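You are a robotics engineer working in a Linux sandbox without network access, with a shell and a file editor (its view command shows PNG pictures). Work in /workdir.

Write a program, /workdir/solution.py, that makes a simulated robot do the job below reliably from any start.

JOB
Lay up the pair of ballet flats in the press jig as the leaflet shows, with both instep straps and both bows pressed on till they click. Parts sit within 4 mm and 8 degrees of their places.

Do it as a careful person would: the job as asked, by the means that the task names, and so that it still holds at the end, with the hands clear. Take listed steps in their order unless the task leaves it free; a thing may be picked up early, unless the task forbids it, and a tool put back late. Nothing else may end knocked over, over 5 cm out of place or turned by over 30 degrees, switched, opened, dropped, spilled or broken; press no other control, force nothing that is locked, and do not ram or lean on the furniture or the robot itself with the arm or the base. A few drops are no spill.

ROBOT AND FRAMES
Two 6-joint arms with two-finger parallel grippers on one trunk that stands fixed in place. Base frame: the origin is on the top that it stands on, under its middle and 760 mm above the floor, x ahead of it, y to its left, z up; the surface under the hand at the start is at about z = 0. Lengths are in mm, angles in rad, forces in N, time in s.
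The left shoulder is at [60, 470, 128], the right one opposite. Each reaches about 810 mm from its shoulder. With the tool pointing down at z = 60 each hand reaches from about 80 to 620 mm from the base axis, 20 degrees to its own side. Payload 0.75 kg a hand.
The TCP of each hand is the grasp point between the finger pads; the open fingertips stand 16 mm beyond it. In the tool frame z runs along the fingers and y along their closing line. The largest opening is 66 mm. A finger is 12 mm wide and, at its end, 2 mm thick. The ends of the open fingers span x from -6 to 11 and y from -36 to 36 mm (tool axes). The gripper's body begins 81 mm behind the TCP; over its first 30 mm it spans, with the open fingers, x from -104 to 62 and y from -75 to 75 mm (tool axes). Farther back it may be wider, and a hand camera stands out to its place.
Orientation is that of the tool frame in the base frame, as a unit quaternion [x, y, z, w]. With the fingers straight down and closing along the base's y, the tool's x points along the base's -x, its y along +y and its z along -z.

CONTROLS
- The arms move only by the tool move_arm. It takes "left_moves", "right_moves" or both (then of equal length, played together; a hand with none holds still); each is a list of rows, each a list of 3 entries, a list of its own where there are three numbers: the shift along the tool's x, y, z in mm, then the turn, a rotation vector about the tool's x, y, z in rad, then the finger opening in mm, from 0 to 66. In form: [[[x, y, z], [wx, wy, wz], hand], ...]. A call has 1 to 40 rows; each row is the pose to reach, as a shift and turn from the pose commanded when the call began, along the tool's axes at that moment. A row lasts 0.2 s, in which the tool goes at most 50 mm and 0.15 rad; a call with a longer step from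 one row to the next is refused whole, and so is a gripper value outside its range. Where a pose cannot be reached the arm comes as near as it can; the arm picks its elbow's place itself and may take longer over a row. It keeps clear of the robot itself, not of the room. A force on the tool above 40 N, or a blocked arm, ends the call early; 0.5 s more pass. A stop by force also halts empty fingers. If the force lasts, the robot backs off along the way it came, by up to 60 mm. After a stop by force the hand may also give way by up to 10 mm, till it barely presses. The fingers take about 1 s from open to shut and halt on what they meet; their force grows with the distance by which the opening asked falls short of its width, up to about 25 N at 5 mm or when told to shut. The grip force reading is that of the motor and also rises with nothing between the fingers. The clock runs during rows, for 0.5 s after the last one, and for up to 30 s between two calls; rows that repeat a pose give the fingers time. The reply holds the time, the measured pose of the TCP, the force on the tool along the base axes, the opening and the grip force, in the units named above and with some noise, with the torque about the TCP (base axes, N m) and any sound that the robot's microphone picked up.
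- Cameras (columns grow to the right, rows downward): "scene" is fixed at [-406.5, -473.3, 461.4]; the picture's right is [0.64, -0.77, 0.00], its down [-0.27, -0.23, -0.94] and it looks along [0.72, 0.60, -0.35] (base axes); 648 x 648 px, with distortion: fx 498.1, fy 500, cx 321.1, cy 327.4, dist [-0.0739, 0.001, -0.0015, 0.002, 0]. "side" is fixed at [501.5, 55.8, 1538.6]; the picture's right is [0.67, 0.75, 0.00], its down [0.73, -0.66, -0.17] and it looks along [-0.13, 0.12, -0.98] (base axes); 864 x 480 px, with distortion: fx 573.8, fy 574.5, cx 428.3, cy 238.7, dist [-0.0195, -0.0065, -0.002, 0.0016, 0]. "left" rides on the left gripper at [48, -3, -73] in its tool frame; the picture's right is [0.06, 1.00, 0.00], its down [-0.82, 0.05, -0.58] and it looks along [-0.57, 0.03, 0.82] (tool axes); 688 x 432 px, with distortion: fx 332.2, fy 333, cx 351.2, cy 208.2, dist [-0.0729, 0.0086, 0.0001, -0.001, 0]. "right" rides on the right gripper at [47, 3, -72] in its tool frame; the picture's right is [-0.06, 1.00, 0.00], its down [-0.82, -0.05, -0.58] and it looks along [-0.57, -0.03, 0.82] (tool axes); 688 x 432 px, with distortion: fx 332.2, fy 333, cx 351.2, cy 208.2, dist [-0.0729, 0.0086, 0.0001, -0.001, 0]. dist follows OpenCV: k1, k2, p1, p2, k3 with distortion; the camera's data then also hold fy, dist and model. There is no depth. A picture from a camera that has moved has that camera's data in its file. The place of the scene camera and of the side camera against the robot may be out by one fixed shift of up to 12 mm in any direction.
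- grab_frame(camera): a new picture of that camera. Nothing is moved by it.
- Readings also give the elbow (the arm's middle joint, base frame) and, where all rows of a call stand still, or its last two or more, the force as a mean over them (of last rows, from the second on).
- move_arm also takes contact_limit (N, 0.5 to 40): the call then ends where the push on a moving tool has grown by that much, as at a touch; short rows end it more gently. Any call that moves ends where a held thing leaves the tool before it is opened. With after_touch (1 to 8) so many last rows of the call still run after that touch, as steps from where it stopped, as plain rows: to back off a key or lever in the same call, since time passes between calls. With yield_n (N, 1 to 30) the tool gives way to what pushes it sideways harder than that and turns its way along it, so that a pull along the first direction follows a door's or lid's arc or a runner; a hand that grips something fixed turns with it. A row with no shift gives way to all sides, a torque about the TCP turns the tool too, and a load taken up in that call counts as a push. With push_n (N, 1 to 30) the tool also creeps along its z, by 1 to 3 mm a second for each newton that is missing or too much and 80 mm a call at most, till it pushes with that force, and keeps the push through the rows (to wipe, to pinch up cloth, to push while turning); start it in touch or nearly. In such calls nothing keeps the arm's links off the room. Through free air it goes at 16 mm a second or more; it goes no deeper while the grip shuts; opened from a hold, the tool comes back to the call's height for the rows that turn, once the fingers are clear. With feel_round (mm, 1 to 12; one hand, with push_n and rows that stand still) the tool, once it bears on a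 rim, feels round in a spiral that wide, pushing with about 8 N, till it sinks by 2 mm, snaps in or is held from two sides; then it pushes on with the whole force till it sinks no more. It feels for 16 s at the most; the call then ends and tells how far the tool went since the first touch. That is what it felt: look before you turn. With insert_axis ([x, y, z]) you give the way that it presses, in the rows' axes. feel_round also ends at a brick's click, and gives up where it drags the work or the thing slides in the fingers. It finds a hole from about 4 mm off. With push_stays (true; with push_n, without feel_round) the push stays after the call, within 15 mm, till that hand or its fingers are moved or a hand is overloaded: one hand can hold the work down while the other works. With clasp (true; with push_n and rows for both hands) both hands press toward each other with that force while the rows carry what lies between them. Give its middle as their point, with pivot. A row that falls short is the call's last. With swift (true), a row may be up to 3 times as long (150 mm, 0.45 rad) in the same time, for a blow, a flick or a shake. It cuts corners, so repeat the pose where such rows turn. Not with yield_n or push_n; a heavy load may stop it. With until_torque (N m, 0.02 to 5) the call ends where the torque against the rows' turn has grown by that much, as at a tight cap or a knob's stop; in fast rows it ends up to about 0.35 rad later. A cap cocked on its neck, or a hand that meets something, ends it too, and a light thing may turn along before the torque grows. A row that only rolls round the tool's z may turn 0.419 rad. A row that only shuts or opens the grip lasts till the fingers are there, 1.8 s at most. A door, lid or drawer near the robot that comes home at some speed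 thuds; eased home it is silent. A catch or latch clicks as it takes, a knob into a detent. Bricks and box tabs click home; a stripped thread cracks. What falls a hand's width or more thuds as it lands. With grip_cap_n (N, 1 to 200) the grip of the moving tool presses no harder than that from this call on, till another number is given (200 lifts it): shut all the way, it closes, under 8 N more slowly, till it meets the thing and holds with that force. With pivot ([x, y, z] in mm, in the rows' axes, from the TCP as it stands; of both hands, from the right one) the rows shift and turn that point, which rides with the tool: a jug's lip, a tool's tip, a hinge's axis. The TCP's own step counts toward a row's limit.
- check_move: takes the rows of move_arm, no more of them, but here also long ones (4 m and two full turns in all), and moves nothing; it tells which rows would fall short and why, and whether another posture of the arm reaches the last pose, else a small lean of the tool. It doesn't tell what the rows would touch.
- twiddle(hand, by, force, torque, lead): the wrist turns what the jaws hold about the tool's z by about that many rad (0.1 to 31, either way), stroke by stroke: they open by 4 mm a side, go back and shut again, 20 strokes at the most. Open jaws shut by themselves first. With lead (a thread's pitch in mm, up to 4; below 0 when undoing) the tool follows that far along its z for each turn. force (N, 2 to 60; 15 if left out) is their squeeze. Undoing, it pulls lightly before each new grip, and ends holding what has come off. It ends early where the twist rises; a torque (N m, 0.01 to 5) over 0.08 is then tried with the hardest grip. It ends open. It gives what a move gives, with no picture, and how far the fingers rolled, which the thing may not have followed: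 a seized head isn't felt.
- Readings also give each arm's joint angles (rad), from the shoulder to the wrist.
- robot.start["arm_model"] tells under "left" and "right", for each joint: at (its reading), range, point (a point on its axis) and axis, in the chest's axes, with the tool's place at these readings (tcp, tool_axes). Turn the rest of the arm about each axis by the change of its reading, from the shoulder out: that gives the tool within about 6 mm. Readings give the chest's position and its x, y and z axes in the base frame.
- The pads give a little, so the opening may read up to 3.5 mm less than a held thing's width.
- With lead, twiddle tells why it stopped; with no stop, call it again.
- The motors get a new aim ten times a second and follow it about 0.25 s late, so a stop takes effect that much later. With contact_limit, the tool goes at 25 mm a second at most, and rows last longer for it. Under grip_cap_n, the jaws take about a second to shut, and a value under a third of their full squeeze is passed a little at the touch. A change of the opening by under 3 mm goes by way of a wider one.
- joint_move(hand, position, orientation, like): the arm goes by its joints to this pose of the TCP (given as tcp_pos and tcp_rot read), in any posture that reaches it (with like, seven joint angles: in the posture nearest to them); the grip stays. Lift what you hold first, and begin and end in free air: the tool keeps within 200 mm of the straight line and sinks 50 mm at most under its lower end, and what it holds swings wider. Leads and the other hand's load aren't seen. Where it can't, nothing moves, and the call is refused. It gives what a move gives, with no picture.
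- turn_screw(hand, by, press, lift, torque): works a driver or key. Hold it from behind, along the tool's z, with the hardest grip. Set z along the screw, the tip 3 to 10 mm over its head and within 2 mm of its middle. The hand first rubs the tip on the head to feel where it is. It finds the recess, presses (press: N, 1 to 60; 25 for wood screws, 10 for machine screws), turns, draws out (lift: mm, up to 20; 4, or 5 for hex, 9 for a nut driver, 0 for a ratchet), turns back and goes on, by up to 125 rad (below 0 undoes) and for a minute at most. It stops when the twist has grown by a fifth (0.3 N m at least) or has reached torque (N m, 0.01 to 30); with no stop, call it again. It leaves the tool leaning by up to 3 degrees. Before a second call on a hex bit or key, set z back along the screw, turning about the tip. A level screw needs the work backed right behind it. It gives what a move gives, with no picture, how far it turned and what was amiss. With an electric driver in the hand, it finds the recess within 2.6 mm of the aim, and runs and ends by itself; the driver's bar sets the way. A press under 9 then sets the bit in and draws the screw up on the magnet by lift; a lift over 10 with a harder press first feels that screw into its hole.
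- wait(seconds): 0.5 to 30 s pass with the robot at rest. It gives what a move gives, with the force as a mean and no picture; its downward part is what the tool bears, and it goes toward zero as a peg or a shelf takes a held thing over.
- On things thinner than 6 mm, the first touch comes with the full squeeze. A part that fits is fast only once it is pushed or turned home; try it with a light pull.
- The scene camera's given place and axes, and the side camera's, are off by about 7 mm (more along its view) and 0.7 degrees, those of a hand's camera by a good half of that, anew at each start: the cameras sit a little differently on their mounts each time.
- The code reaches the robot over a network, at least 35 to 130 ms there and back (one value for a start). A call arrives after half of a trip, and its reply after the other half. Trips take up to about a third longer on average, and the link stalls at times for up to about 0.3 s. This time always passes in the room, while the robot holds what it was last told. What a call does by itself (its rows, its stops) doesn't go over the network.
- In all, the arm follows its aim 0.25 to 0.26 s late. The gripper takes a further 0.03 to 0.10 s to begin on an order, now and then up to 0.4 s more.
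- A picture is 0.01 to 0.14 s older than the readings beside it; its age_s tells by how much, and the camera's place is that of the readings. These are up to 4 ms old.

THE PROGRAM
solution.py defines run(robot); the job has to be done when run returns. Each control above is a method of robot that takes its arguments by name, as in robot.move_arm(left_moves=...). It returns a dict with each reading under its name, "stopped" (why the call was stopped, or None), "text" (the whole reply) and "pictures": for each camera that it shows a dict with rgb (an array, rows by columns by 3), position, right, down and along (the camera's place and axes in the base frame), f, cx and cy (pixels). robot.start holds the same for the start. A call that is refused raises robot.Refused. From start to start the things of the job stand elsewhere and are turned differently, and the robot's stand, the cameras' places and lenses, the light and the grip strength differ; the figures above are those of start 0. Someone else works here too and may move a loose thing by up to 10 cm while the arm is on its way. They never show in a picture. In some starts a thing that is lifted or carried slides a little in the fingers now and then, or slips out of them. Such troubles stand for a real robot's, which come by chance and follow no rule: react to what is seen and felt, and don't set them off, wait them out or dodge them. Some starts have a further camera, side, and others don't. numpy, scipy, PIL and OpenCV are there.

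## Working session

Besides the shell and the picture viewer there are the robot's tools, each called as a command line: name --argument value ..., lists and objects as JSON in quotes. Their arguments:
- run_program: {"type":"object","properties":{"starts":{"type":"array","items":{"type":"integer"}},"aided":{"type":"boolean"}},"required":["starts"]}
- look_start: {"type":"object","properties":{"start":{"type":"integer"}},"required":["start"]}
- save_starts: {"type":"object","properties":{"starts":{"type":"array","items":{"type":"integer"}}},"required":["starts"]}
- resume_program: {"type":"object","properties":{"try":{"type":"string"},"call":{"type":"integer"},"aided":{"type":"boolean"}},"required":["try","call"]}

Start 0 reads:
clock: 0.0
left_tcp_pos: [313.1, 278.0, 287.6]
left_tcp_rot: [0.001, 1.0, 0.004, -0.005]
left_wrist_force: [-0.1, -0.3, -0.2]
left_moment: [-0.01, -0.01, 0.04]
left_gripper_width: 65.8
left_gripper_force: 0.2
left_joint angles: [0.651, -0.113, 0.0, 1.501, 0.0, 1.768, 0.648]
left_elbow: [81.3, 455.4, 433.4]
right_tcp_pos: [288.4, 7.6, 215.4]
right_tcp_rot: [-0.002, 1.0, -0.008, -0.004]
right_wrist_force: [0.5, -0.4, 0.5]
right_moment: [0.02, -0.01, -0.01]
right_gripper_width: 66.1
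right_gripper_force: 0.1
right_joint angles: [1.124, 0.841, 0.0, 0.276, 0.002, 2.042, 1.121]
right_elbow: [173.2, -233.5, 284.2]
chest position: [0.1, -0.0, 128.0]
chest axes: [[1.0, -0.0002, 0.0], [0.0002, 1.0, 0.0], [0.0, 0.0, 1.0]]
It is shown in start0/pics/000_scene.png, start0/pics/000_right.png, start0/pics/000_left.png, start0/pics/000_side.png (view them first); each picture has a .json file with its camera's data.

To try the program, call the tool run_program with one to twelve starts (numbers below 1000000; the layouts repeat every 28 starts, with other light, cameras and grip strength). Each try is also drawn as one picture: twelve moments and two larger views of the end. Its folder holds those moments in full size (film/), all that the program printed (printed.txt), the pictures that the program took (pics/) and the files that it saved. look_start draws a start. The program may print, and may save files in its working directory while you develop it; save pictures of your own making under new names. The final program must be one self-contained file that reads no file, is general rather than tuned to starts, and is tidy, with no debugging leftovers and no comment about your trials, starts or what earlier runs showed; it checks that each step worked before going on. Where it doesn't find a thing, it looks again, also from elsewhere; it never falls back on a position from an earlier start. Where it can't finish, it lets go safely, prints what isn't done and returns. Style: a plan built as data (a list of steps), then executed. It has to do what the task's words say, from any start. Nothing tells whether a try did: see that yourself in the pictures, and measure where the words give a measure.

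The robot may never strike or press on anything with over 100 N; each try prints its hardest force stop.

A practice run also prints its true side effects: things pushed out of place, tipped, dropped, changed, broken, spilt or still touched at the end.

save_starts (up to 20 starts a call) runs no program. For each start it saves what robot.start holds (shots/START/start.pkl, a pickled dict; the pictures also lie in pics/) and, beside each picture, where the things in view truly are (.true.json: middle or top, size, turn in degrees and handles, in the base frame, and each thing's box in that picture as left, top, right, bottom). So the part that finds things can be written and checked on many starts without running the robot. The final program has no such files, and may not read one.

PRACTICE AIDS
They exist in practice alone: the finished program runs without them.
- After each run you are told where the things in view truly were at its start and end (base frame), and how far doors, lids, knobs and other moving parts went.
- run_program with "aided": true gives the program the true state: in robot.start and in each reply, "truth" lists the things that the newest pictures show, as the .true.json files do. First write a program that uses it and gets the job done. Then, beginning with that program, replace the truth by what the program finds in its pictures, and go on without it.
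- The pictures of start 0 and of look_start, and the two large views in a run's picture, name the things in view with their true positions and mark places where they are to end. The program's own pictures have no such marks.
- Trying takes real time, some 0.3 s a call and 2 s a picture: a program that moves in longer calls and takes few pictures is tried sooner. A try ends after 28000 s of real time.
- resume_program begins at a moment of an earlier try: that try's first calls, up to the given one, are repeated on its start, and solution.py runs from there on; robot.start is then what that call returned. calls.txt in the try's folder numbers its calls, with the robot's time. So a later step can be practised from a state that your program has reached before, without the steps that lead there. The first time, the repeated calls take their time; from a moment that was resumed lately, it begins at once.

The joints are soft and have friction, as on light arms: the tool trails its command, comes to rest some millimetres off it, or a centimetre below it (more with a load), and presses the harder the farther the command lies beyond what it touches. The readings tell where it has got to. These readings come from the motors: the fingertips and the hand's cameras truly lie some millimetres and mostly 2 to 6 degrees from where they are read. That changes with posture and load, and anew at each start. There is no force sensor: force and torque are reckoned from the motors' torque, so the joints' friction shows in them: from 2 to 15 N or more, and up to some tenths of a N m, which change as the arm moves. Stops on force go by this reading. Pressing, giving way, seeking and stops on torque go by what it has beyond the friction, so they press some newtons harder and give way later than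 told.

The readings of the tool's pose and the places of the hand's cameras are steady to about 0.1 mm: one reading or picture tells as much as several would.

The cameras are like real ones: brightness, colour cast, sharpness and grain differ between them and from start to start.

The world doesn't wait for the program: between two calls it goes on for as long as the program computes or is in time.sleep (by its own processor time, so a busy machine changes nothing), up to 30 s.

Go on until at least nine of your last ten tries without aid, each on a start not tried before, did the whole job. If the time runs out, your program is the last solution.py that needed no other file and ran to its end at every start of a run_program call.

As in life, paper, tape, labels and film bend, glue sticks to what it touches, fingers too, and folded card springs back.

```bash
cd /workdir; ls -laR . | head -50; nproc; free -g; python3 -c "import cv2, scipy, numpy; print(cv2.__version__, scipy.__version__, numpy.__version__)"; pip list 2>/dev/null
```

```text
.:
total 16
drwxr-xr-x  4 agent agent 4096 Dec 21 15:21 .
drwxr-xr-x 22 root  root  4096 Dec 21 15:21 ..
drwxr-xr-x  2 agent agent 4096 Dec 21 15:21 pics
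drwxr-xr-x  3 agent agent 4096 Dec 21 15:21 start0

./pics:
total 8
drwxr-xr-x 2 agent agent 4096 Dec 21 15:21 .
drwxr-xr-x 4 agent agent 4096 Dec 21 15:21 ..

./start0:
total 12
drwxr-xr-x 3 agent agent 4096 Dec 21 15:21 .
drwxr-xr-x 4 agent agent 4096 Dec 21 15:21 ..
drwxr-xr-x 2 agent agent 4096 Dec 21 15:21 pics

./start0/pics:
total 1820
drwxr-xr-x 2 agent agent   4096 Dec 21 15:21 .
drwxr-xr-x 3 agent agent   4096 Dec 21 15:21 ..
-rw-r--r-- 1 agent agent    272 Jan  1  1970 000_left.json
-rw-r--r-- 1 agent agent 372709 Jan  1  1970 000_left.png
-rw-r--r-- 1 agent agent    272 Jan  1  1970 000_right.json
-rw-r--r-- 1 agent agent 396305 Jan  1  1970 000_right.png
-rw-r--r-- 1 agent agent    271 Jan  1  1970 000_scene.json
-rw-r--r-- 1 agent agent 524590 Jan  1  1970 000_scene.png
-rw-r--r-- 1 agent agent    273 Jan  1  1970 000_side.json
-rw-r--r-- 1 agent agent 538002 Jan  1  1970 000_side.png
2
               total        used        free      shared  buff/cache   available
Mem:               3           0           3           0           0           3
Swap:              0           0           0
4.12.0 1.16.1 2.3.5
```

View /workdir/start0/pics/000_scene.png

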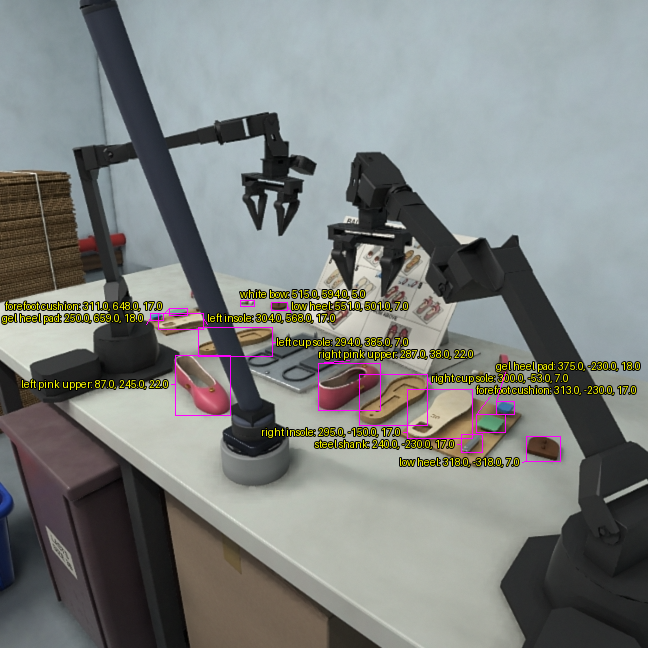

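View /workdir/start0/pics/000_right.png

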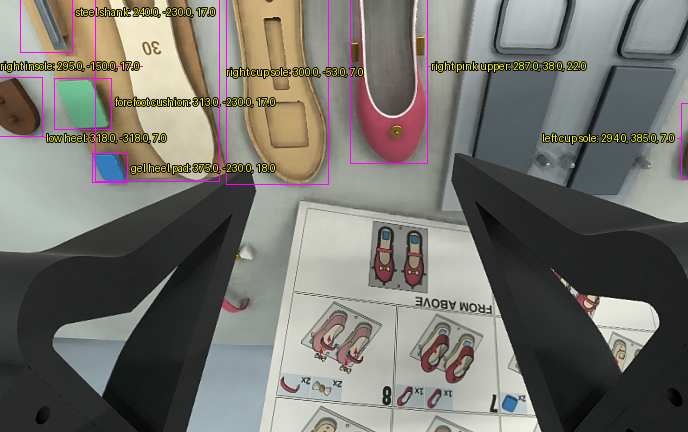

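View /workdir/start0/pics/000_left.png

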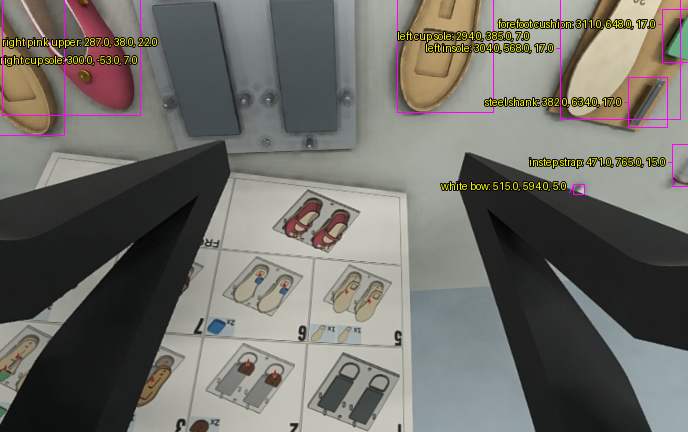

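View /workdir/start0/pics/000_side.png

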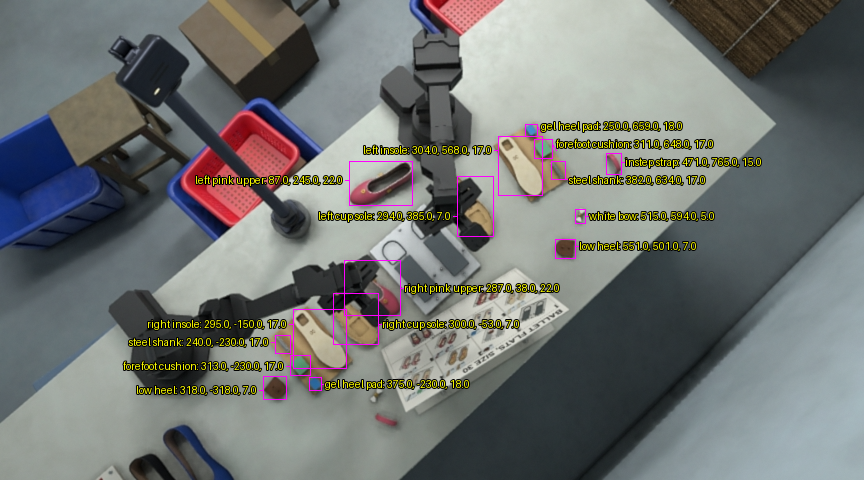

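save_starts --starts '[0,1,2,3,4,5,6,7,8,9,10,11,12,13]'

```text
shots/0: start.pkl, pics/000_scene.true.json, pics/000_right.true.json, pics/000_left.true.json, pics/000_side.true.json
shots/1: start.pkl, pics/000_scene.true.json, pics/000_right.true.json, pics/000_left.true.json, pics/000_side.true.json
shots/2: start.pkl, pics/000_scene.true.json, pics/000_right.true.json, pics/000_left.true.json, pics/000_side.true.json
shots/3: start.pkl, pics/000_scene.true.json, pics/000_right.true.json, pics/000_left.true.json, pics/000_side.true.json
shots/4: start.pkl, pics/000_scene.true.json, pics/000_right.true.json, pics/000_left.true.json, pics/000_side.true.json
shots/5: start.pkl, pics/000_scene.true.json, pics/000_right.true.json, pics/000_left.true.json, pics/000_side.true.json
shots/6: start.pkl, pics/000_scene.true.json, pics/000_right.true.json, pics/000_left.true.json, pics/000_side.true.json
shots/7: start.pkl, pics/000_scene.true.json, pics/000_right.true.json, pics/000_left.true.json, pics/000_side.true.json
shots/8: start.pkl, pics/000_scene.true.json, pics/000_right.true.json, pics/000_left.true.json, pics/000_side.true.json
shots/9: start.pkl, pics/000_scene.true.json, pics/000_right.true.json, pics/000_left.true.json, pics/000_side.true.json
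shots/10: start.pkl, pics/000_scene.true.json, pics/000_right.true.json, pics/000_left.true.json, pics/000_side.true.json
shots/11: start.pkl, pics/000_scene.true.json, pics/000_right.true.json, pics/000_left.true.json, pics/000_side.true.json
shots/12: start.pkl, pics/000_scene.true.json, pics/000_right.true.json, pics/000_left.true.json, pics/000_side.true.json
shots/13: start.pkl, pics/000_scene.true.json, pics/000_right.true.json, pics/000_left.true.json, pics/000_side.true.json
```

```bash
cd /workdir; cat start0/pics/*.json
```

```text
{"position": [266.2, 273.7, 361.1], "right": [-0.0593, 0.9982, 0.0096], "down": [0.8222, 0.0434, 0.5676], "along": [0.5661, 0.0415, -0.8233], "f": 332.2, "cx": 351.2, "cy": 208.2, "fy": 333.0, "dist": [-0.0729, 0.0086, 0.0001, -0.001, 0], "model": "radial", "age_s": 0.08}{"position": [241.2, 11.3, 288.4], "right": [0.055, 0.9983, -0.016], "down": [0.8211, -0.0361, 0.5698], "along": [0.5682, -0.0444, -0.8216], "f": 332.2, "cx": 351.2, "cy": 208.2, "fy": 333.0, "dist": [-0.0729, 0.0086, 0.0001, -0.001, 0], "model": "radial", "age_s": 0.074}{"position": [-406.5, -473.3, 461.4], "right": [0.6407, -0.7678, 0.0], "down": [-0.272, -0.227, -0.9352], "along": [0.718, 0.5992, -0.3542], "f": 498.1, "cx": 321.1, "cy": 327.4, "fy": 500.0, "dist": [-0.0739, 0.001, -0.0015, 0.002, 0], "model": "radial", "age_s": 0.062}{"position": [501.5, 55.8, 1538.6], "right": [0.6668, 0.7452, 0.0], "down": [0.7339, -0.6567, -0.1734], "along": [-0.1292, 0.1156, -0.9848], "f": 573.8, "cx": 428.3, "cy": 238.7, "fy": 574.5, "dist": [-0.0195, -0.0065, -0.002, 0.0016, 0], "model": "radial", "age_s": 0.065}
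```

save_starts --starts '[14,15,16,17,18,19,20,21,22,23,24,25,26,27]'

```text
shots/14: start.pkl, pics/000_scene.true.json, pics/000_right.true.json, pics/000_left.true.json, pics/000_side.true.json
shots/15: start.pkl, pics/000_scene.true.json, pics/000_right.true.json, pics/000_left.true.json, pics/000_side.true.json
shots/16: start.pkl, pics/000_scene.true.json, pics/000_right.true.json, pics/000_left.true.json, pics/000_side.true.json
shots/17: start.pkl, pics/000_scene.true.json, pics/000_right.true.json, pics/000_left.true.json, pics/000_side.true.json
shots/18: start.pkl, pics/000_scene.true.json, pics/000_right.true.json, pics/000_left.true.json, pics/000_side.true.json
shots/19: start.pkl, pics/000_scene.true.json, pics/000_right.true.json, pics/000_left.true.json, pics/000_side.true.json
shots/20: start.pkl, pics/000_scene.true.json, pics/000_right.true.json, pics/000_left.true.json, pics/000_side.true.json
shots/21: start.pkl, pics/000_scene.true.json, pics/000_right.true.json, pics/000_left.true.json, pics/000_side.true.json
shots/22: start.pkl, pics/000_scene.true.json, pics/000_right.true.json, pics/000_left.true.json, pics/000_side.true.json
shots/23: start.pkl, pics/000_scene.true.json, pics/000_right.true.json, pics/000_left.true.json, pics/000_side.true.json
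shots/24: start.pkl, pics/000_scene.true.json, pics/000_right.true.json, pics/000_left.true.json, pics/000_side.true.json
shots/25: start.pkl, pics/000_scene.true.json, pics/000_right.true.json, pics/000_left.true.json, pics/000_side.true.json
shots/26: start.pkl, pics/000_scene.true.json, pics/000_right.true.json, pics/000_left.true.json, pics/000_side.true.json
shots/27: start.pkl, pics/000_scene.true.json, pics/000_right.true.json, pics/000_left.true.json, pics/000_side.true.json
```

```bash
cd /workdir; ls shots/0 shots/0/pics; python3 -c "
import json
for c in ['side','scene','left','right']:
    d=json.load(open(f'shots/0/pics/000_{c}.true.json'))
    print(c, type(d))
    if c=='side':
        for x in (d if isinstance(d,list) else d.items()): print(x)
import pickle
s=pickle.load(open('shots/0/start.pkl','rb'))
for k,v in s.items():
    if k!='pictures': print(k,':',v)
print({k:list(v.keys()) for k,v in s['pictures'].items()})
"
```

```text
shots/0:
pics
start.pkl

shots/0/pics:
000_left.json
000_left.png
000_left.true.json
000_right.json
000_right.png
000_right.true.json
000_scene.json
000_scene.png
000_scene.true.json
000_side.json
000_side.png
000_side.true.json
side <class 'dict'>
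('time_s', 0.0)
('things', [{'name': 'low heel', 'centre': [551.0, 501.0, 7.0], 'size': [46.0, 50.0, 14.0], 'yaw': -50.0, 'tilt': 0, 'foot_top_z': [0.0, 14.0], 'box': [555, 239, 575, 258]}, {'name': 'left cup sole', 'centre': [294.0, 385.0, 7.0], 'size': [70.0, 197.0, 14.0], 'yaw': -98.0, 'tilt': 0, 'foot_top_z': [0.0, 14.0], 'box': [457, 176, 493, 236]}, {'name': 'steel shank', 'centre': [382.0, 634.0, 17.0], 'size': [12.0, 54.0, 4.0], 'yaw': -101.0, 'tilt': 0, 'foot_top_z': [15.0, 19.0], 'box': [551, 161, 565, 179]}, {'name': 'forefoot cushion', 'centre': [311.0, 648.0, 17.0], 'size': [34.0, 42.0, 4.0], 'yaw': -101.0, 'tilt': 0, 'foot_top_z': [15.0, 19.0], 'box': [534, 139, 552, 158]}, {'name': 'left insole', 'centre': [304.0, 568.0, 17.0], 'size': [63.0, 190.0, 3.0], 'yaw': -101.0, 'tilt': 0, 'foot_top_z': [15.0, 18.0], 'box': [498, 136, 542, 195]}, {'name': 'gel heel pad', 'centre': [250.0, 659.0, 18.0], 'size': [23.0, 29.0, 6.0], 'yaw': -101.0, 'tilt': 0, 'foot_top_z': [15.0, 21.0], 'box': [525, 124, 537, 136]}, {'name': 'left pink upper', 'centre': [87.0, 245.0, 22.0], 'size': [63.0, 190.0, 45.0], 'yaw': 167.0, 'tilt': 0, 'foot_top_z': [0.0, 45.0], 'box': [349, 161, 412, 205]}, {'name': 'low heel', 'centre': [318.0, -318.0, 7.0], 'size': [46.0, 50.0, 14.0], 'yaw': 100.0, 'tilt': 0, 'foot_top_z': [0.0, 14.0], 'box': [263, 376, 286, 399]}, {'name': 'right cup sole', 'centre': [300.0, -53.0, 7.0], 'size': [70.0, 197.0, 14.0], 'yaw': -89.0, 'tilt': 0, 'foot_top_z': [0.0, 14.0], 'box': [333, 293, 378, 344]}, {'name': 'steel shank', 'centre': [240.0, -230.0, 17.0], 'size': [12.0, 54.0, 4.0], 'yaw': -90.0, 'tilt': 0, 'foot_top_z': [15.0, 19.0], 'box': [275, 335, 290, 353]}, {'name': 'forefoot cushion', 'centre': [313.0, -230.0, 17.0], 'size': [34.0, 42.0, 4.0], 'yaw': -90.0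, 'tilt': 0, 'foot_top_z': [15.0, 19.0], 'box': [290, 355, 310, 375]}, {'name': 'right insole', 'centre': [295.0, -150.0, 17.0], 'size': [63.0, 190.0, 3.0], 'yaw': -90.0, 'tilt': 0, 'foot_top_z': [15.0, 18.0], 'box': [293, 309, 346, 368]}, {'name': 'gel heel pad', 'centre': [375.0, -230.0, 18.0], 'size': [23.0, 29.0, 6.0], 'yaw': -90.0, 'tilt': 0, 'foot_top_z': [15.0, 21.0], 'box': [309, 377, 321, 390]}, {'name': 'right pink upper', 'centre': [287.0, 38.0, 22.0], 'size': [63.0, 190.0, 45.0], 'yaw': -85.0, 'tilt': 0, 'foot_top_z': [0.0, 45.0], 'box': [344, 260, 400, 315]}, {'name': 'instep strap', 'centre': [471.0, 765.0, 15.0], 'size': [55.0, 12.0, 30.0], 'yaw': 164.0, 'tilt': 0, 'foot_top_z': [0.0, 30.0], 'box': [606, 153, 621, 174]}, {'name': 'white bow', 'centre': [515.0, 594.0, 5.0], 'size': [38.0, 18.0, 10.0], 'yaw': -63.0, 'tilt': 0, 'foot_top_z': [0.0, 10.0], 'box': [575, 209, 585, 223]}])
scene <class 'dict'>
left <class 'dict'>
right <class 'dict'>
stopped : None
text : clock: 0.0
left_tcp_pos: [313.1, 278.0, 287.6]
left_tcp_rot: [0.001, 1.0, 0.004, -0.005]
left_wrist_force: [-0.1, -0.3, -0.2]
left_moment: [-0.01, -0.01, 0.04]
left_gripper_width: 65.8
left_gripper_force: 0.2
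left_joint angles: [0.651, -0.113, 0.0, 1.501, 0.0, 1.768, 0.648]
left_elbow: [81.3, 455.4, 433.4]
right_tcp_pos: [288.4, 7.6, 215.4]
right_tcp_rot: [-0.002, 1.0, -0.008, -0.004]
right_wrist_force: [0.5, -0.4, 0.5]
right_moment: [0.02, -0.01, -0.01]
right_gripper_width: 66.1
right_gripper_force: 0.1
right_joint angles: [1.124, 0.841, 0.0, 0.276, 0.002, 2.042, 1.121]
right_elbow: [173.2, -233.5, 284.2]
chest position: [0.1, -0.0, 128.0]
chest axes: [[1.0, -0.0002, 0.0], [0.0002, 1.0, 0.0], [0.0, 0.0, 1.0]]
clock : 0.0
left_tcp_pos : [313.1, 278.0, 287.6]
left_tcp_rot : [0.001, 1.0, 0.004, -0.005]
left_wrist_force : [-0.1, -0.3, -0.2]
left_moment : [-0.01, -0.01, 0.04]
left_gripper_width : 65.8
left_gripper_force : 0.2
left_joint angles : [0.651, -0.113, 0.0, 1.501, 0.0, 1.768, 0.648]
left_elbow : [81.3, 455.4, 433.4]
right_tcp_pos : [288.4, 7.6, 215.4]
right_tcp_rot : [-0.002, 1.0, -0.008, -0.004]
right_wrist_force : [0.5, -0.4, 0.5]
right_moment : [0.02, -0.01, -0.01]
right_gripper_width : 66.1
right_gripper_force : 0.1
right_joint angles : [1.124, 0.841, 0.0, 0.276, 0.002, 2.042, 1.121]
right_elbow : [173.2, -233.5, 284.2]
chest position : [0.1, -0.0, 128.0]
chest axes : [[1.0, -0.0002, 0.0], [0.0002, 1.0, 0.0], [0.0, 0.0, 1.0]]
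arm_model : {'left': {'at': [0.65014, -0.11345, 0.0, 1.50133, -0.00052, 1.76802, 0.64804], 'range': [[-3.05433, 3.05433], [-1.81514, 1.22173], [0.0, 0.0], [0.03491, 3.10669], [-3.05433, 3.05433], [-1.8326, 2.19911], [-3.05433, 3.05433]], 'point': [[60.0, 470.0, -48.0], [60.0, 470.0, 0.0], [60.0, 470.0, 0.0], [80.1, 454.7, 304.8], [236.6, 335.7, 341.2], [314.9, 276.1, 359.4], [313.7, 277.1, 254.6]], 'axis': [[0.0, 0.0, -1.0], [0.6053, 0.796, 0.0], [0.0, 0.0, 0.0], [0.6053, 0.796, 0.0], [-0.7827, 0.5953, -0.1818], [0.6053, 0.796, 0.0006], [0.0112, -0.0092, 0.9999]], 'slides': [False, False, False, False, False, False, False], 'tcp': [312.7, 278.0, 159.6], 'tool_axes': [[-0.9999, 0.0012, 0.0104], [0.0013, 1.0, 0.0092], [-0.0104, 0.0092, -0.9999]]}, 'right': {'at': [1.12417, 0.84107, 0.0, 0.27629, 0.00175, 2.04221, 1.12015], 'range': [[-3.05433, 3.05433], [-1.81514, 1.22173], [0.0, 0.0], [0.03491, 3.10669], [-3.05433, 3.05433], [-1.8326, 2.19911], [-3.05433, 3.05433]], 'point': [[60.0, -470.0, -48.0], [60.0, -470.0, 0.0], [60.0, -470.0, 0.0], [173.7, -232.5, 155.7], [251.4, -70.4, 243.3], [290.2, 10.7, 287.1], [289.2, 9.1, 182.4]], 'axis': [[0.0, 0.0, 1.0], [-0.9019, 0.4319, 0.0], [0.0, 0.0, 0.0], [-0.9019, 0.4319, 0.0], [0.3882, 0.8108, 0.4381], [-0.9023, 0.4311, 0.0016], [-0.0092, -0.0154, -0.9998]], 'slides': [False, False, False, False, False, False, False], 'tcp': [288.4, 7.6, 87.4], 'tool_axes': [[-1.0, -0.004, 0.0084], [-0.0041, 0.9999, -0.0154], [-0.0084, -0.0154, -0.9998]]}}
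{'scene': ['position', 'right', 'down', 'along', 'f', 'cx', 'cy', 'fy', 'dist', 'model', 'age_s', 'rgb'], 'right': ['position', 'right', 'down', 'along', 'f', 'cx', 'cy', 'fy', 'dist', 'model', 'age_s', 'rgb'], 'left': ['position', 'right', 'down', 'along', 'f', 'cx', 'cy', 'fy', 'dist', 'model', 'age_s', 'rgb'], 'side': ['position', 'right', 'down', 'along', 'f', 'cx', 'cy', 'fy', 'dist', 'model', 'age_s', 'rgb']}
```

```bash
cd /workdir; python3 -c "
import json,pickle,numpy as np,cv2
ims=[]
for s in range(28):
    st=pickle.load(open(f'shots/{s}/start.pkl','rb'))
    th={}
    for c in st['pictures']:
        d=json.load(open(f'shots/{s}/pics/000_{c}.true.json'))
        for t in d['things']:
            th[(t['name'],tuple(t['centre']))]=t
    print(s,list(st['pictures']),[ (c,st['pictures'][c]['rgb'].shape[:2],st['pictures'][c]['f'],st['pictures'][c]['position']) for c in ['scene','side','left']], st['left_tcp_pos'],st['right_tcp_pos'],st['chest position'], st['arm_model']['left']['point'][0])
    if s<6:
      for k in sorted(th): t=th[k]; print('    ',t['name'],t['centre'],t['size'],t['yaw'], {a:b for a,b in t.items() if a not in ('name','centre','size','yaw','tilt','foot_top_z','box')})
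"
```

```text
0 ['scene', 'right', 'left', 'side'] [('scene', (648, 648), 498.1, array([-406.5, -473.3,  461.4])), ('side', (480, 864), 573.8, array([ 501.5,   55.8, 1538.6])), ('left', (432, 688), 332.2, array([266.2, 273.7, 361.1]))] [313.1, 278.0, 287.6] [288.4, 7.6, 215.4] [0.1, -0.0, 128.0] [60.0, 470.0, -48.0]
     forefoot cushion [311.0, 648.0, 17.0] [34.0, 42.0, 4.0] -101.0 {}
     forefoot cushion [313.0, -230.0, 17.0] [34.0, 42.0, 4.0] -90.0 {}
     gel heel pad [250.0, 659.0, 18.0] [23.0, 29.0, 6.0] -101.0 {}
     gel heel pad [375.0, -230.0, 18.0] [23.0, 29.0, 6.0] -90.0 {}
     instep strap [471.0, 765.0, 15.0] [55.0, 12.0, 30.0] 164.0 {}
     left cup sole [294.0, 385.0, 7.0] [70.0, 197.0, 14.0] -98.0 {}
     left insole [304.0, 568.0, 17.0] [63.0, 190.0, 3.0] -101.0 {}
     left pink upper [87.0, 245.0, 22.0] [63.0, 190.0, 45.0] 167.0 {}
     low heel [318.0, -318.0, 7.0] [46.0, 50.0, 14.0] 100.0 {}
     low heel [551.0, 501.0, 7.0] [46.0, 50.0, 14.0] -50.0 {}
     right cup sole [300.0, -53.0, 7.0] [70.0, 197.0, 14.0] -89.0 {}
     right insole [295.0, -150.0, 17.0] [63.0, 190.0, 3.0] -90.0 {}
     right pink upper [287.0, 38.0, 22.0] [63.0, 190.0, 45.0] -85.0 {}
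     steel shank [240.0, -230.0, 17.0] [12.0, 54.0, 4.0] -90.0 {}
     steel shank [382.0, 634.0, 17.0] [12.0, 54.0, 4.0] -101.0 {}
     white bow [515.0, 594.0, 5.0] [38.0, 18.0, 10.0] -63.0 {}
1 ['scene', 'right', 'left', 'side'] [('scene', (648, 648), 790.9, array([ 111.9, 1108.4,  361.1])), ('side', (480, 864), 635.9, array([ 202.6,  237.5, 1536. ])), ('left', (432, 688), 332.2, array([340.2, 238.8, 290.7]))] [386.3, 242.5, 217.4] [343.4, -79.1, 215.9] [0.2, 0.1, 128.0] [60.0, 470.0, -48.0]
     forefoot cushion [305.0, 521.0, 17.0] [34.0, 42.0, 4.0] -87.0 {}
     forefoot cushion [332.0, -337.0, 17.0] [34.0, 42.0, 4.0] -95.0 {}
     gel heel pad [243.0, 519.0, 18.0] [23.0, 29.0, 6.0] -87.0 {}
     gel heel pad [393.0, -343.0, 18.0] [23.0, 29.0, 6.0] -95.0 {}
     instep strap [390.0, 604.0, 15.0] [55.0, 12.0, 30.0] 64.0 {}
     left cup sole [300.0, 352.0, 7.0] [70.0, 197.0, 14.0] -92.0 {}
     left insole [316.0, 442.0, 17.0] [63.0, 190.0, 3.0] -87.0 {}
     left pink upper [289.0, 254.0, 22.0] [63.0, 190.0, 45.0] -84.0 {}
     low heel [149.0, -142.0, 7.0] [46.0, 50.0, 14.0] -14.0 {}
     low heel [488.0, 410.0, 7.0] [46.0, 50.0, 14.0] -49.0 {}
     right cup sole [307.0, -154.0, 7.0] [70.0, 197.0, 14.0] -92.0 {}
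     right insole [321.0, -256.0, 17.0] [63.0, 190.0, 3.0] -95.0 {}
     right pink upper [303.0, -68.0, 22.0] [63.0, 190.0, 45.0] -92.0 {}
     steel shank [259.0, -331.0, 17.0] [12.0, 54.0, 4.0] -95.0 {}
     steel shank [378.0, 525.0, 17.0] [12.0, 54.0, 4.0] -87.0 {}
     white bow [457.0, 561.0, 5.0] [38.0, 18.0, 10.0] -133.0 {}
2 ['scene', 'right', 'left', 'side'] [('scene', (648, 648), 538.4, array([  78. , -978.6,  525.4])), ('side', (480, 864), 635.9, array([ 632.7,  -90.7, 1555.5])), ('left', (432, 688), 332.2, array([296.5,  67.9, 289.3]))] [344.7, 71.5, 216.1] [286.4, -205.8, 313.5] [0.2, 0.1, 128.0] [60.0, 470.0, -48.0]
     forefoot cushion [289.0, 411.0, 17.0] [34.0, 42.0, 4.0] -93.0 {}
     forefoot cushion [299.0, -478.0, 17.0] [34.0, 42.0, 4.0] -92.0 {}
     gel heel pad [227.0, 415.0, 18.0] [23.0, 29.0, 6.0] -93.0 {}
     gel heel pad [361.0, -479.0, 18.0] [23.0, 29.0, 6.0] -92.0 {}
     instep strap [544.0, 347.0, 15.0] [55.0, 12.0, 30.0] 31.0 {}
     left cup sole [321.0, 182.0, 7.0] [70.0, 197.0, 14.0] -132.0 {}
     left insole [292.0, 331.0, 17.0] [63.0, 190.0, 3.0] -93.0 {}
     left pink upper [103.0, 188.0, 22.0] [63.0, 190.0, 45.0] 4.0 {}
     low heel [322.0, 533.0, 7.0] [46.0, 50.0, 14.0] 42.0 {}
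     low heel [389.0, -185.0, 7.0] [46.0, 50.0, 14.0] 93.0 {}
     right cup sole [211.0, -248.0, 7.0] [70.0, 197.0, 14.0] -74.0 {}
     right insole [283.0, -397.0, 17.0] [63.0, 190.0, 3.0] -92.0 {}
     right pink upper [97.0, -37.0, 22.0] [63.0, 190.0, 45.0] -4.0 {}
     steel shank [226.0, -476.0, 17.0] [12.0, 54.0, 4.0] -92.0 {}
     steel shank [362.0, 407.0, 17.0] [12.0, 54.0, 4.0] -93.0 {}
     white bow [466.0, 322.0, 5.0] [38.0, 18.0, 10.0] -116.0 {}
3 ['scene', 'right', 'left', 'side'] [('scene', (648, 648), 655.6, array([ -17.4, 1026.8,  563.3])), ('side', (480, 864), 462.3, array([ 139.5,  -91. , 1131.9])), ('left', (432, 688), 332.2, array([369.9, 405.5, 328.3]))] [415.1, 409.6, 256.2] [351.1, -38.3, 215.5] [0.1, -0.0, 128.0] [60.0, 470.0, -48.0]
     forefoot cushion [306.0, -231.0, 17.0] [34.0, 42.0, 4.0] -92.0 {}
     forefoot cushion [315.0, 669.0, 17.0] [34.0, 42.0, 4.0] -92.0 {}
     gel heel pad [253.0, 671.0, 18.0] [23.0, 29.0, 6.0] -92.0 {}
     gel heel pad [368.0, -233.0, 18.0] [23.0, 29.0, 6.0] -92.0 {}
     instep strap [161.0, 612.0, 15.0] [55.0, 12.0, 30.0] 178.0 {}
     left cup sole [300.0, 439.0, 7.0] [70.0, 197.0, 14.0] -83.0 {}
     left insole [319.0, 588.0, 17.0] [63.0, 190.0, 3.0] -92.0 {}
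     left pink upper [236.0, 342.0, 22.0] [63.0, 190.0, 45.0] -89.0 {}
     low heel [122.0, -206.0, 7.0] [46.0, 50.0, 14.0] 89.0 {}
     low heel [477.0, 513.0, 7.0] [46.0, 50.0, 14.0] 29.0 {}
     right cup sole [300.0, -53.0, 7.0] [70.0, 197.0, 14.0] -89.0 {}
     right insole [291.0, -150.0, 17.0] [63.0, 190.0, 3.0] -92.0 {}
     right pink upper [303.0, 32.0, 22.0] [63.0, 190.0, 45.0] -92.0 {}
     steel shank [233.0, -229.0, 17.0] [12.0, 54.0, 4.0] -92.0 {}
     steel shank [387.0, 666.0, 17.0] [12.0, 54.0, 4.0] -92.0 {}
     white bow [455.0, 637.0, 5.0] [38.0, 18.0, 10.0] -98.0 {}
4 ['scene', 'right', 'left', 'side'] [('scene', (648, 648), 799.8, array([-241.3, 1169.4,  611.9])), ('side', (480, 864), 490.4, array([ 4.7940e+02, -7.0000e-01,  1.1498e+03])), ('left', (432, 688), 332.2, array([296.7,  80.1, 288.8]))] [342.2, 83.6, 215.3] [303.4, -181.1, 276.2] [0.2, -0.0, 127.9] [60.0, 470.0, -48.0]
     forefoot cushion [287.0, 430.0, 17.0] [34.0, 42.0, 4.0] -90.0 {}
     forefoot cushion [314.0, -450.0, 17.0] [34.0, 42.0, 4.0] -92.0 {}
     gel heel pad [225.0, 430.0, 18.0] [23.0, 29.0, 6.0] -90.0 {}
     gel heel pad [376.0, -452.0, 18.0] [23.0, 29.0, 6.0] -92.0 {}
     instep strap [537.0, 453.0, 15.0] [55.0, 12.0, 30.0] -65.0 {}
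     left cup sole [300.0, 254.0, 7.0] [70.0, 197.0, 14.0] -88.0 {}
     left insole [295.0, 350.0, 17.0] [63.0, 190.0, 3.0] -90.0 {}
     left pink upper [142.0, 47.0, 22.0] [63.0, 190.0, 45.0] -152.0 {}
     low heel [322.0, 163.0, 7.0] [46.0, 50.0, 14.0] 146.0 {}
     low heel [541.0, -336.0, 7.0] [46.0, 50.0, 14.0] -38.0 {}
     right cup sole [205.0, -252.0, 7.0] [70.0, 197.0, 14.0] -91.0 {}
     right insole [299.0, -370.0, 17.0] [63.0, 190.0, 3.0] -92.0 {}
     right pink upper [305.0, -164.0, 22.0] [63.0, 190.0, 45.0] -94.0 {}
     steel shank [241.0, -447.0, 17.0] [12.0, 54.0, 4.0] -92.0 {}
     steel shank [360.0, 430.0, 17.0] [12.0, 54.0, 4.0] -90.0 {}
     white bow [537.0, 374.0, 5.0] [38.0, 18.0, 10.0] -69.0 {}
5 ['scene', 'right', 'left', 'side'] [('scene', (648, 648), 663.0, array([-483.3, 1322.2,  635.6])), ('side', (480, 864), 554.3, array([ 396.8,  291.6, 1249. ])), ('left', (432, 688), 332.2, array([258.7, 369.6, 316.4]))] [306.1, 372.1, 243.2] [289.2, 6.6, 217.7] [0.1, 0.1, 127.9] [60.0, 470.0, -48.0]
     forefoot cushion [294.0, 641.0, 17.0] [34.0, 42.0, 4.0] -96.0 {}
     forefoot cushion [320.0, -282.0, 17.0] [34.0, 42.0, 4.0] -102.0 {}
     gel heel pad [233.0, 647.0, 18.0] [23.0, 29.0, 6.0] -96.0 {}
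     gel heel pad [381.0, -295.0, 18.0] [23.0, 29.0, 6.0] -102.0 {}
     instep strap [532.0, 540.0, 15.0] [55.0, 12.0, 30.0] 63.0 {}
     left cup sole [61.0, 674.0, 7.0] [70.0, 197.0, 14.0] -7.0 {}
     left insole [294.0, 560.0, 17.0] [63.0, 190.0, 3.0] -96.0 {}
     left pink upper [325.0, 448.0, 22.0] [63.0, 190.0, 45.0] -89.0 {}
     low heel [102.0, -193.0, 7.0] [46.0, 50.0, 14.0] 159.0 {}
     low heel [602.0, 676.0, 7.0] [46.0, 50.0, 14.0] 172.0 {}
     right cup sole [238.0, -69.0, 7.0] [70.0, 197.0, 14.0] -88.0 {}
     right insole [318.0, -200.0, 17.0] [63.0, 190.0, 3.0] -102.0 {}
     right pink upper [126.0, 144.0, 22.0] [63.0, 190.0, 45.0] 11.0 {}
     steel shank [248.0, -267.0, 17.0] [12.0, 54.0, 4.0] -102.0 {}
     steel shank [367.0, 633.0, 17.0] [12.0, 54.0, 4.0] -96.0 {}
     white bow [434.0, 520.0, 5.0] [38.0, 18.0, 10.0] -87.0 {}
6 ['scene', 'right', 'left', 'side'] [('scene', (648, 648), 799.8, array([  705.2, -1649.2,   439.1])), ('side', (480, 864), 428.2, array([  41.5,  260.3, 1066.1])), ('left', (432, 688), 332.2, array([302.1,  50.3, 289. ]))] [348.7, 53.1, 215.6] [300.9, -184.5, 259.2] [-0.3, -0.0, 128.1] [60.0, 470.0, -48.0]
7 ['scene', 'right', 'left', 'side'] [('scene', (648, 648), 728.6, array([-438.6, -947.4,  648.6])), ('side', (480, 864), 592.8, array([ 647.7, -134.7, 1043.6])), ('left', (432, 688), 332.2, array([282.2, 118.7, 289.5]))] [330.0, 122.4, 216.3] [357.0, -214.9, 217.9] [0.1, -0.2, 128.1] [60.0, 470.0, -48.0]
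8 ['scene', 'right', 'left', 'side'] [('scene', (648, 648), 799.8, array([-838.2, 1261.6,  782.1])), ('side', (480, 864), 590.7, array([ 322.9,  -23.9, 1492.6])), ('left', (432, 688), 332.2, array([309.7, 261.3, 290.9]))] [355.5, 264.5, 217.4] [348.0, -58.4, 215.7] [0.1, -0.1, 127.9] [60.0, 470.0, -48.0]
9 ['scene', 'right', 'left', 'side'] [('scene', (648, 648), 674.8, array([123.8, 983.1, 501.2])), ('side', (480, 864), 635.9, array([-351.5, 1250.7, 1251.3])), ('left', (432, 688), 332.2, array([277. , 138.5, 313.7]))] [322.9, 141.5, 240.7] [336.0, -106.7, 216.5] [0.2, -0.2, 128.1] [60.0, 470.0, -48.0]
10 ['scene', 'right', 'left', 'side'] [('scene', (648, 648), 636.6, array([843.9, 786.8, 571.6])), ('side', (480, 864), 557.4, array([ -68.4,  248.7, 1123.2])), ('left', (432, 688), 332.2, array([292. ,  94.6, 289.9]))] [337.9, 98.5, 216.6] [357.1, -215.0, 217.4] [0.2, 0.2, 127.9] [60.0, 470.0, -48.0]
11 ['scene', 'right', 'left', 'side'] [('scene', (648, 648), 546.8, array([  37.1, -888.8,  406.8])), ('side', (480, 864), 478.2, array([ -35.8, -180. , 1145.2])), ('left', (432, 688), 332.2, array([270.7, 270. , 381.1]))] [317.8, 272.1, 307.7] [395.2, -469.0, 203.3] [0.0, -0.2, 127.8] [60.0, 470.0, -48.0]
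12 ['scene', 'right', 'left', 'side'] [('scene', (648, 648), 666.2, array([712.5, 839.5, 618.6])), ('side', (480, 864), 635.9, array([-238.2,  414. , 1508.1])), ('left', (432, 688), 332.2, array([296.3,  78.6, 289.4]))] [342.5, 81.9, 216.2] [323.0, -140.7, 217.2] [-0.0, -0.2, 128.0] [60.0, 470.0, -48.0]
13 ['scene', 'right', 'left', 'side'] [('scene', (648, 648), 570.1, array([717.6, 897.6, 433.2])), ('side', (480, 864), 522.9, array([  23.5,   49.7, 1213.8])), ('left', (432, 688), 332.2, array([285.4, 115.6, 289.7]))] [332.1, 118.0, 216.4] [369.1, -194.0, 217.2] [-0.0, 0.0, 128.1] [60.0, 470.0, -48.0]
14 ['scene', 'right', 'left', 'side'] [('scene', (648, 648), 496.3, array([   9.8, -867.9,  526.4])), ('side', (480, 864), 533.5, array([-135.8,  313.4, 1405.3])), ('left', (432, 688), 332.2, array([287.9, 103.1, 289.9]))] [336.0, 106.5, 216.4] [301.2, -184.5, 281.4] [0.0, 0.0, 128.0] [60.0, 470.0, -48.0]
15 ['scene', 'right', 'left', 'side'] [('scene', (648, 648), 743.7, array([-644. , 1146.9,  625. ])), ('side', (480, 864), 635.9, array([-190.1,  173.1, 1519.2])), ('left', (432, 688), 332.2, array([246.3, 193.1, 382.8]))] [294.0, 196.9, 309.4] [333.3, -115.9, 216.3] [0.1, -0.1, 128.1] [60.0, 470.0, -48.0]
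16 ['scene', 'right', 'left', 'side'] [('scene', (648, 648), 799.8, array([ -149.3, -1184.6,   558.1])), ('side', (480, 864), 548.0, array([ 454.3, -447.4, 1399.2])), ('left', (432, 688), 332.2, array([299.1,  59.2, 288.7]))] [346.4, 63.7, 215.8] [302.8, -180.9, 258.5] [0.1, 0.1, 128.1] [60.0, 470.0, -48.0]
17 ['scene', 'right', 'left', 'side'] [('scene', (648, 648), 742.4, array([ -249.2, -1122.9,   713.3])), ('side', (480, 864), 494.1, array([ 423.2,   -2.1, 1229.7])), ('left', (432, 688), 332.2, array([279.6, 127. , 289.8]))] [327.5, 129.8, 216.8] [267.7, -107.6, 271.1] [-0.1, -0.1, 128.1] [60.0, 470.0, -48.0]
18 ['scene', 'right', 'left', 'side'] [('scene', (648, 648), 799.8, array([ -851.5, -1735.7,   886. ])), ('side', (480, 864), 635.9, array([ 596.1,  180.6, 1508.1])), ('left', (432, 688), 332.2, array([279.3, 130.4, 290.1]))] [325.8, 134.7, 216.9] [313.7, -160.9, 264.5] [0.2, 0.0, 127.9] [60.0, 470.0, -48.0]
19 ['scene', 'right', 'left', 'side'] [('scene', (648, 648), 799.8, array([-372.7, 1574.4,  819.3])), ('side', (480, 864), 542.2, array([ 529.6,  -34.4, 1154.7])), ('left', (432, 688), 332.2, array([317.8, 197. , 290.4]))] [365.8, 200.2, 216.8] [338.8, -96.9, 216.2] [-0.0, -0.0, 127.9] [60.0, 470.0, -48.0]
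20 ['scene', 'right', 'left', 'side'] [('scene', (648, 648), 678.6, array([-175.4, 1445.3,  633.7])), ('side', (480, 864), 436.7, array([ 469.2,  207.8, 1236.1])), ('left', (432, 688), 332.2, array([253.1, 183.4, 327.8]))] [299.4, 187.3, 254.5] [343.5, -80.1, 215.5] [0.0, 0.0, 128.0] [60.0, 470.0, -48.0]
21 ['scene', 'right', 'left', 'side'] [('scene', (648, 648), 799.8, array([-505.9, 1515.6,  798.5])), ('side', (480, 864), 575.0, array([ 308.1,   97.1, 1533.4])), ('left', (432, 688), 332.2, array([324.1, 189.1, 289.8]))] [370.3, 191.6, 216.5] [324.5, -137.8, 217.0] [-0.1, 0.0, 128.0] [60.0, 470.0, -48.0]
22 ['scene', 'right', 'left', 'side'] [('scene', (648, 648), 799.8, array([ -779.4, -1713.7,   970.1])), ('side', (480, 864), 624.8, array([ 551.2,   93.9, 1131.2])), ('left', (432, 688), 332.2, array([315.6, 204.1, 290.6]))] [361.9, 208.1, 217.1] [321.9, -143.9, 217.1] [-0.2, 0.0, 128.2] [60.0, 470.0, -48.0]
23 ['scene', 'right', 'left', 'side'] [('scene', (648, 648), 795.6, array([   82.7, -1211.3,   582.7])), ('side', (480, 864), 635.9, array([ 662.5,  -69.3, 1459. ])), ('left', (432, 688), 332.2, array([282.4, 118.5, 289.8]))] [330.4, 122.3, 216.4] [394.5, -271.4, 239.8] [0.2, 0.1, 128.0] [60.0, 470.0, -48.0]
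24 ['scene', 'right', 'left', 'side'] [('scene', (648, 648), 799.8, array([-318.7, 1574.9,  811.7])), ('side', (480, 864), 507.7, array([ 523.8,   23.9, 1140. ])), ('left', (432, 688), 332.2, array([286.4, 109.7, 290.3]))] [333.1, 114.1, 216.6] [333.0, -115.8, 216.9] [0.0, 0.1, 128.0] [60.0, 470.0, -48.0]
25 ['scene', 'right', 'left', 'side'] [('scene', (648, 648), 555.4, array([  62.9, -902.2,  394.2])), ('side', (480, 864), 558.9, array([ 375.4, -264. , 1477.9])), ('left', (432, 688), 332.2, array([285.2, 113.1, 289.6]))] [332.8, 115.9, 216.2] [319.8, -148.0, 216.8] [0.1, -0.0, 128.0] [60.0, 470.0, -48.0]
26 ['scene', 'right', 'left', 'side'] [('scene', (648, 648), 652.9, array([-567.2, -989. ,  563. ])), ('side', (480, 864), 515.0, array([ 653.1,  -72.1, 1128. ])), ('left', (432, 688), 332.2, array([262.1, 165.5, 332. ]))] [309.8, 169.1, 258.7] [341.1, -88.7, 216.4] [0.0, -0.0, 127.9] [60.0, 470.0, -48.0]
27 ['scene', 'right', 'left', 'side'] [('scene', (648, 648), 773.4, array([-214.7, 1109.5,  439.6])), ('side', (480, 864), 619.0, array([ 563.4,  143.8, 1410.4])), ('left', (432, 688), 332.2, array([283.7, 117.1, 289.5]))] [331.1, 120.6, 216.4] [294.5, -195.3, 273.1] [-0.0, 0.1, 128.0] [60.0, 470.0, -48.0]
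```

```bash
cd /workdir; mkdir -p v; python3 -c "
import cv2,numpy as np
for g in range(0,28,6):
    ims=[cv2.resize(cv2.imread(f'shots/{s}/pics/000_side.png'),(864,480)) if s<28 else np.zeros((480,864,3),np.uint8) for s in range(g,g+6)]
    cv2.imwrite(f'v/side{g}.png',np.vstack([np.hstack(ims[i:i+2]) for i in (0,2,4)]))
"
```

```text
(no output)
```

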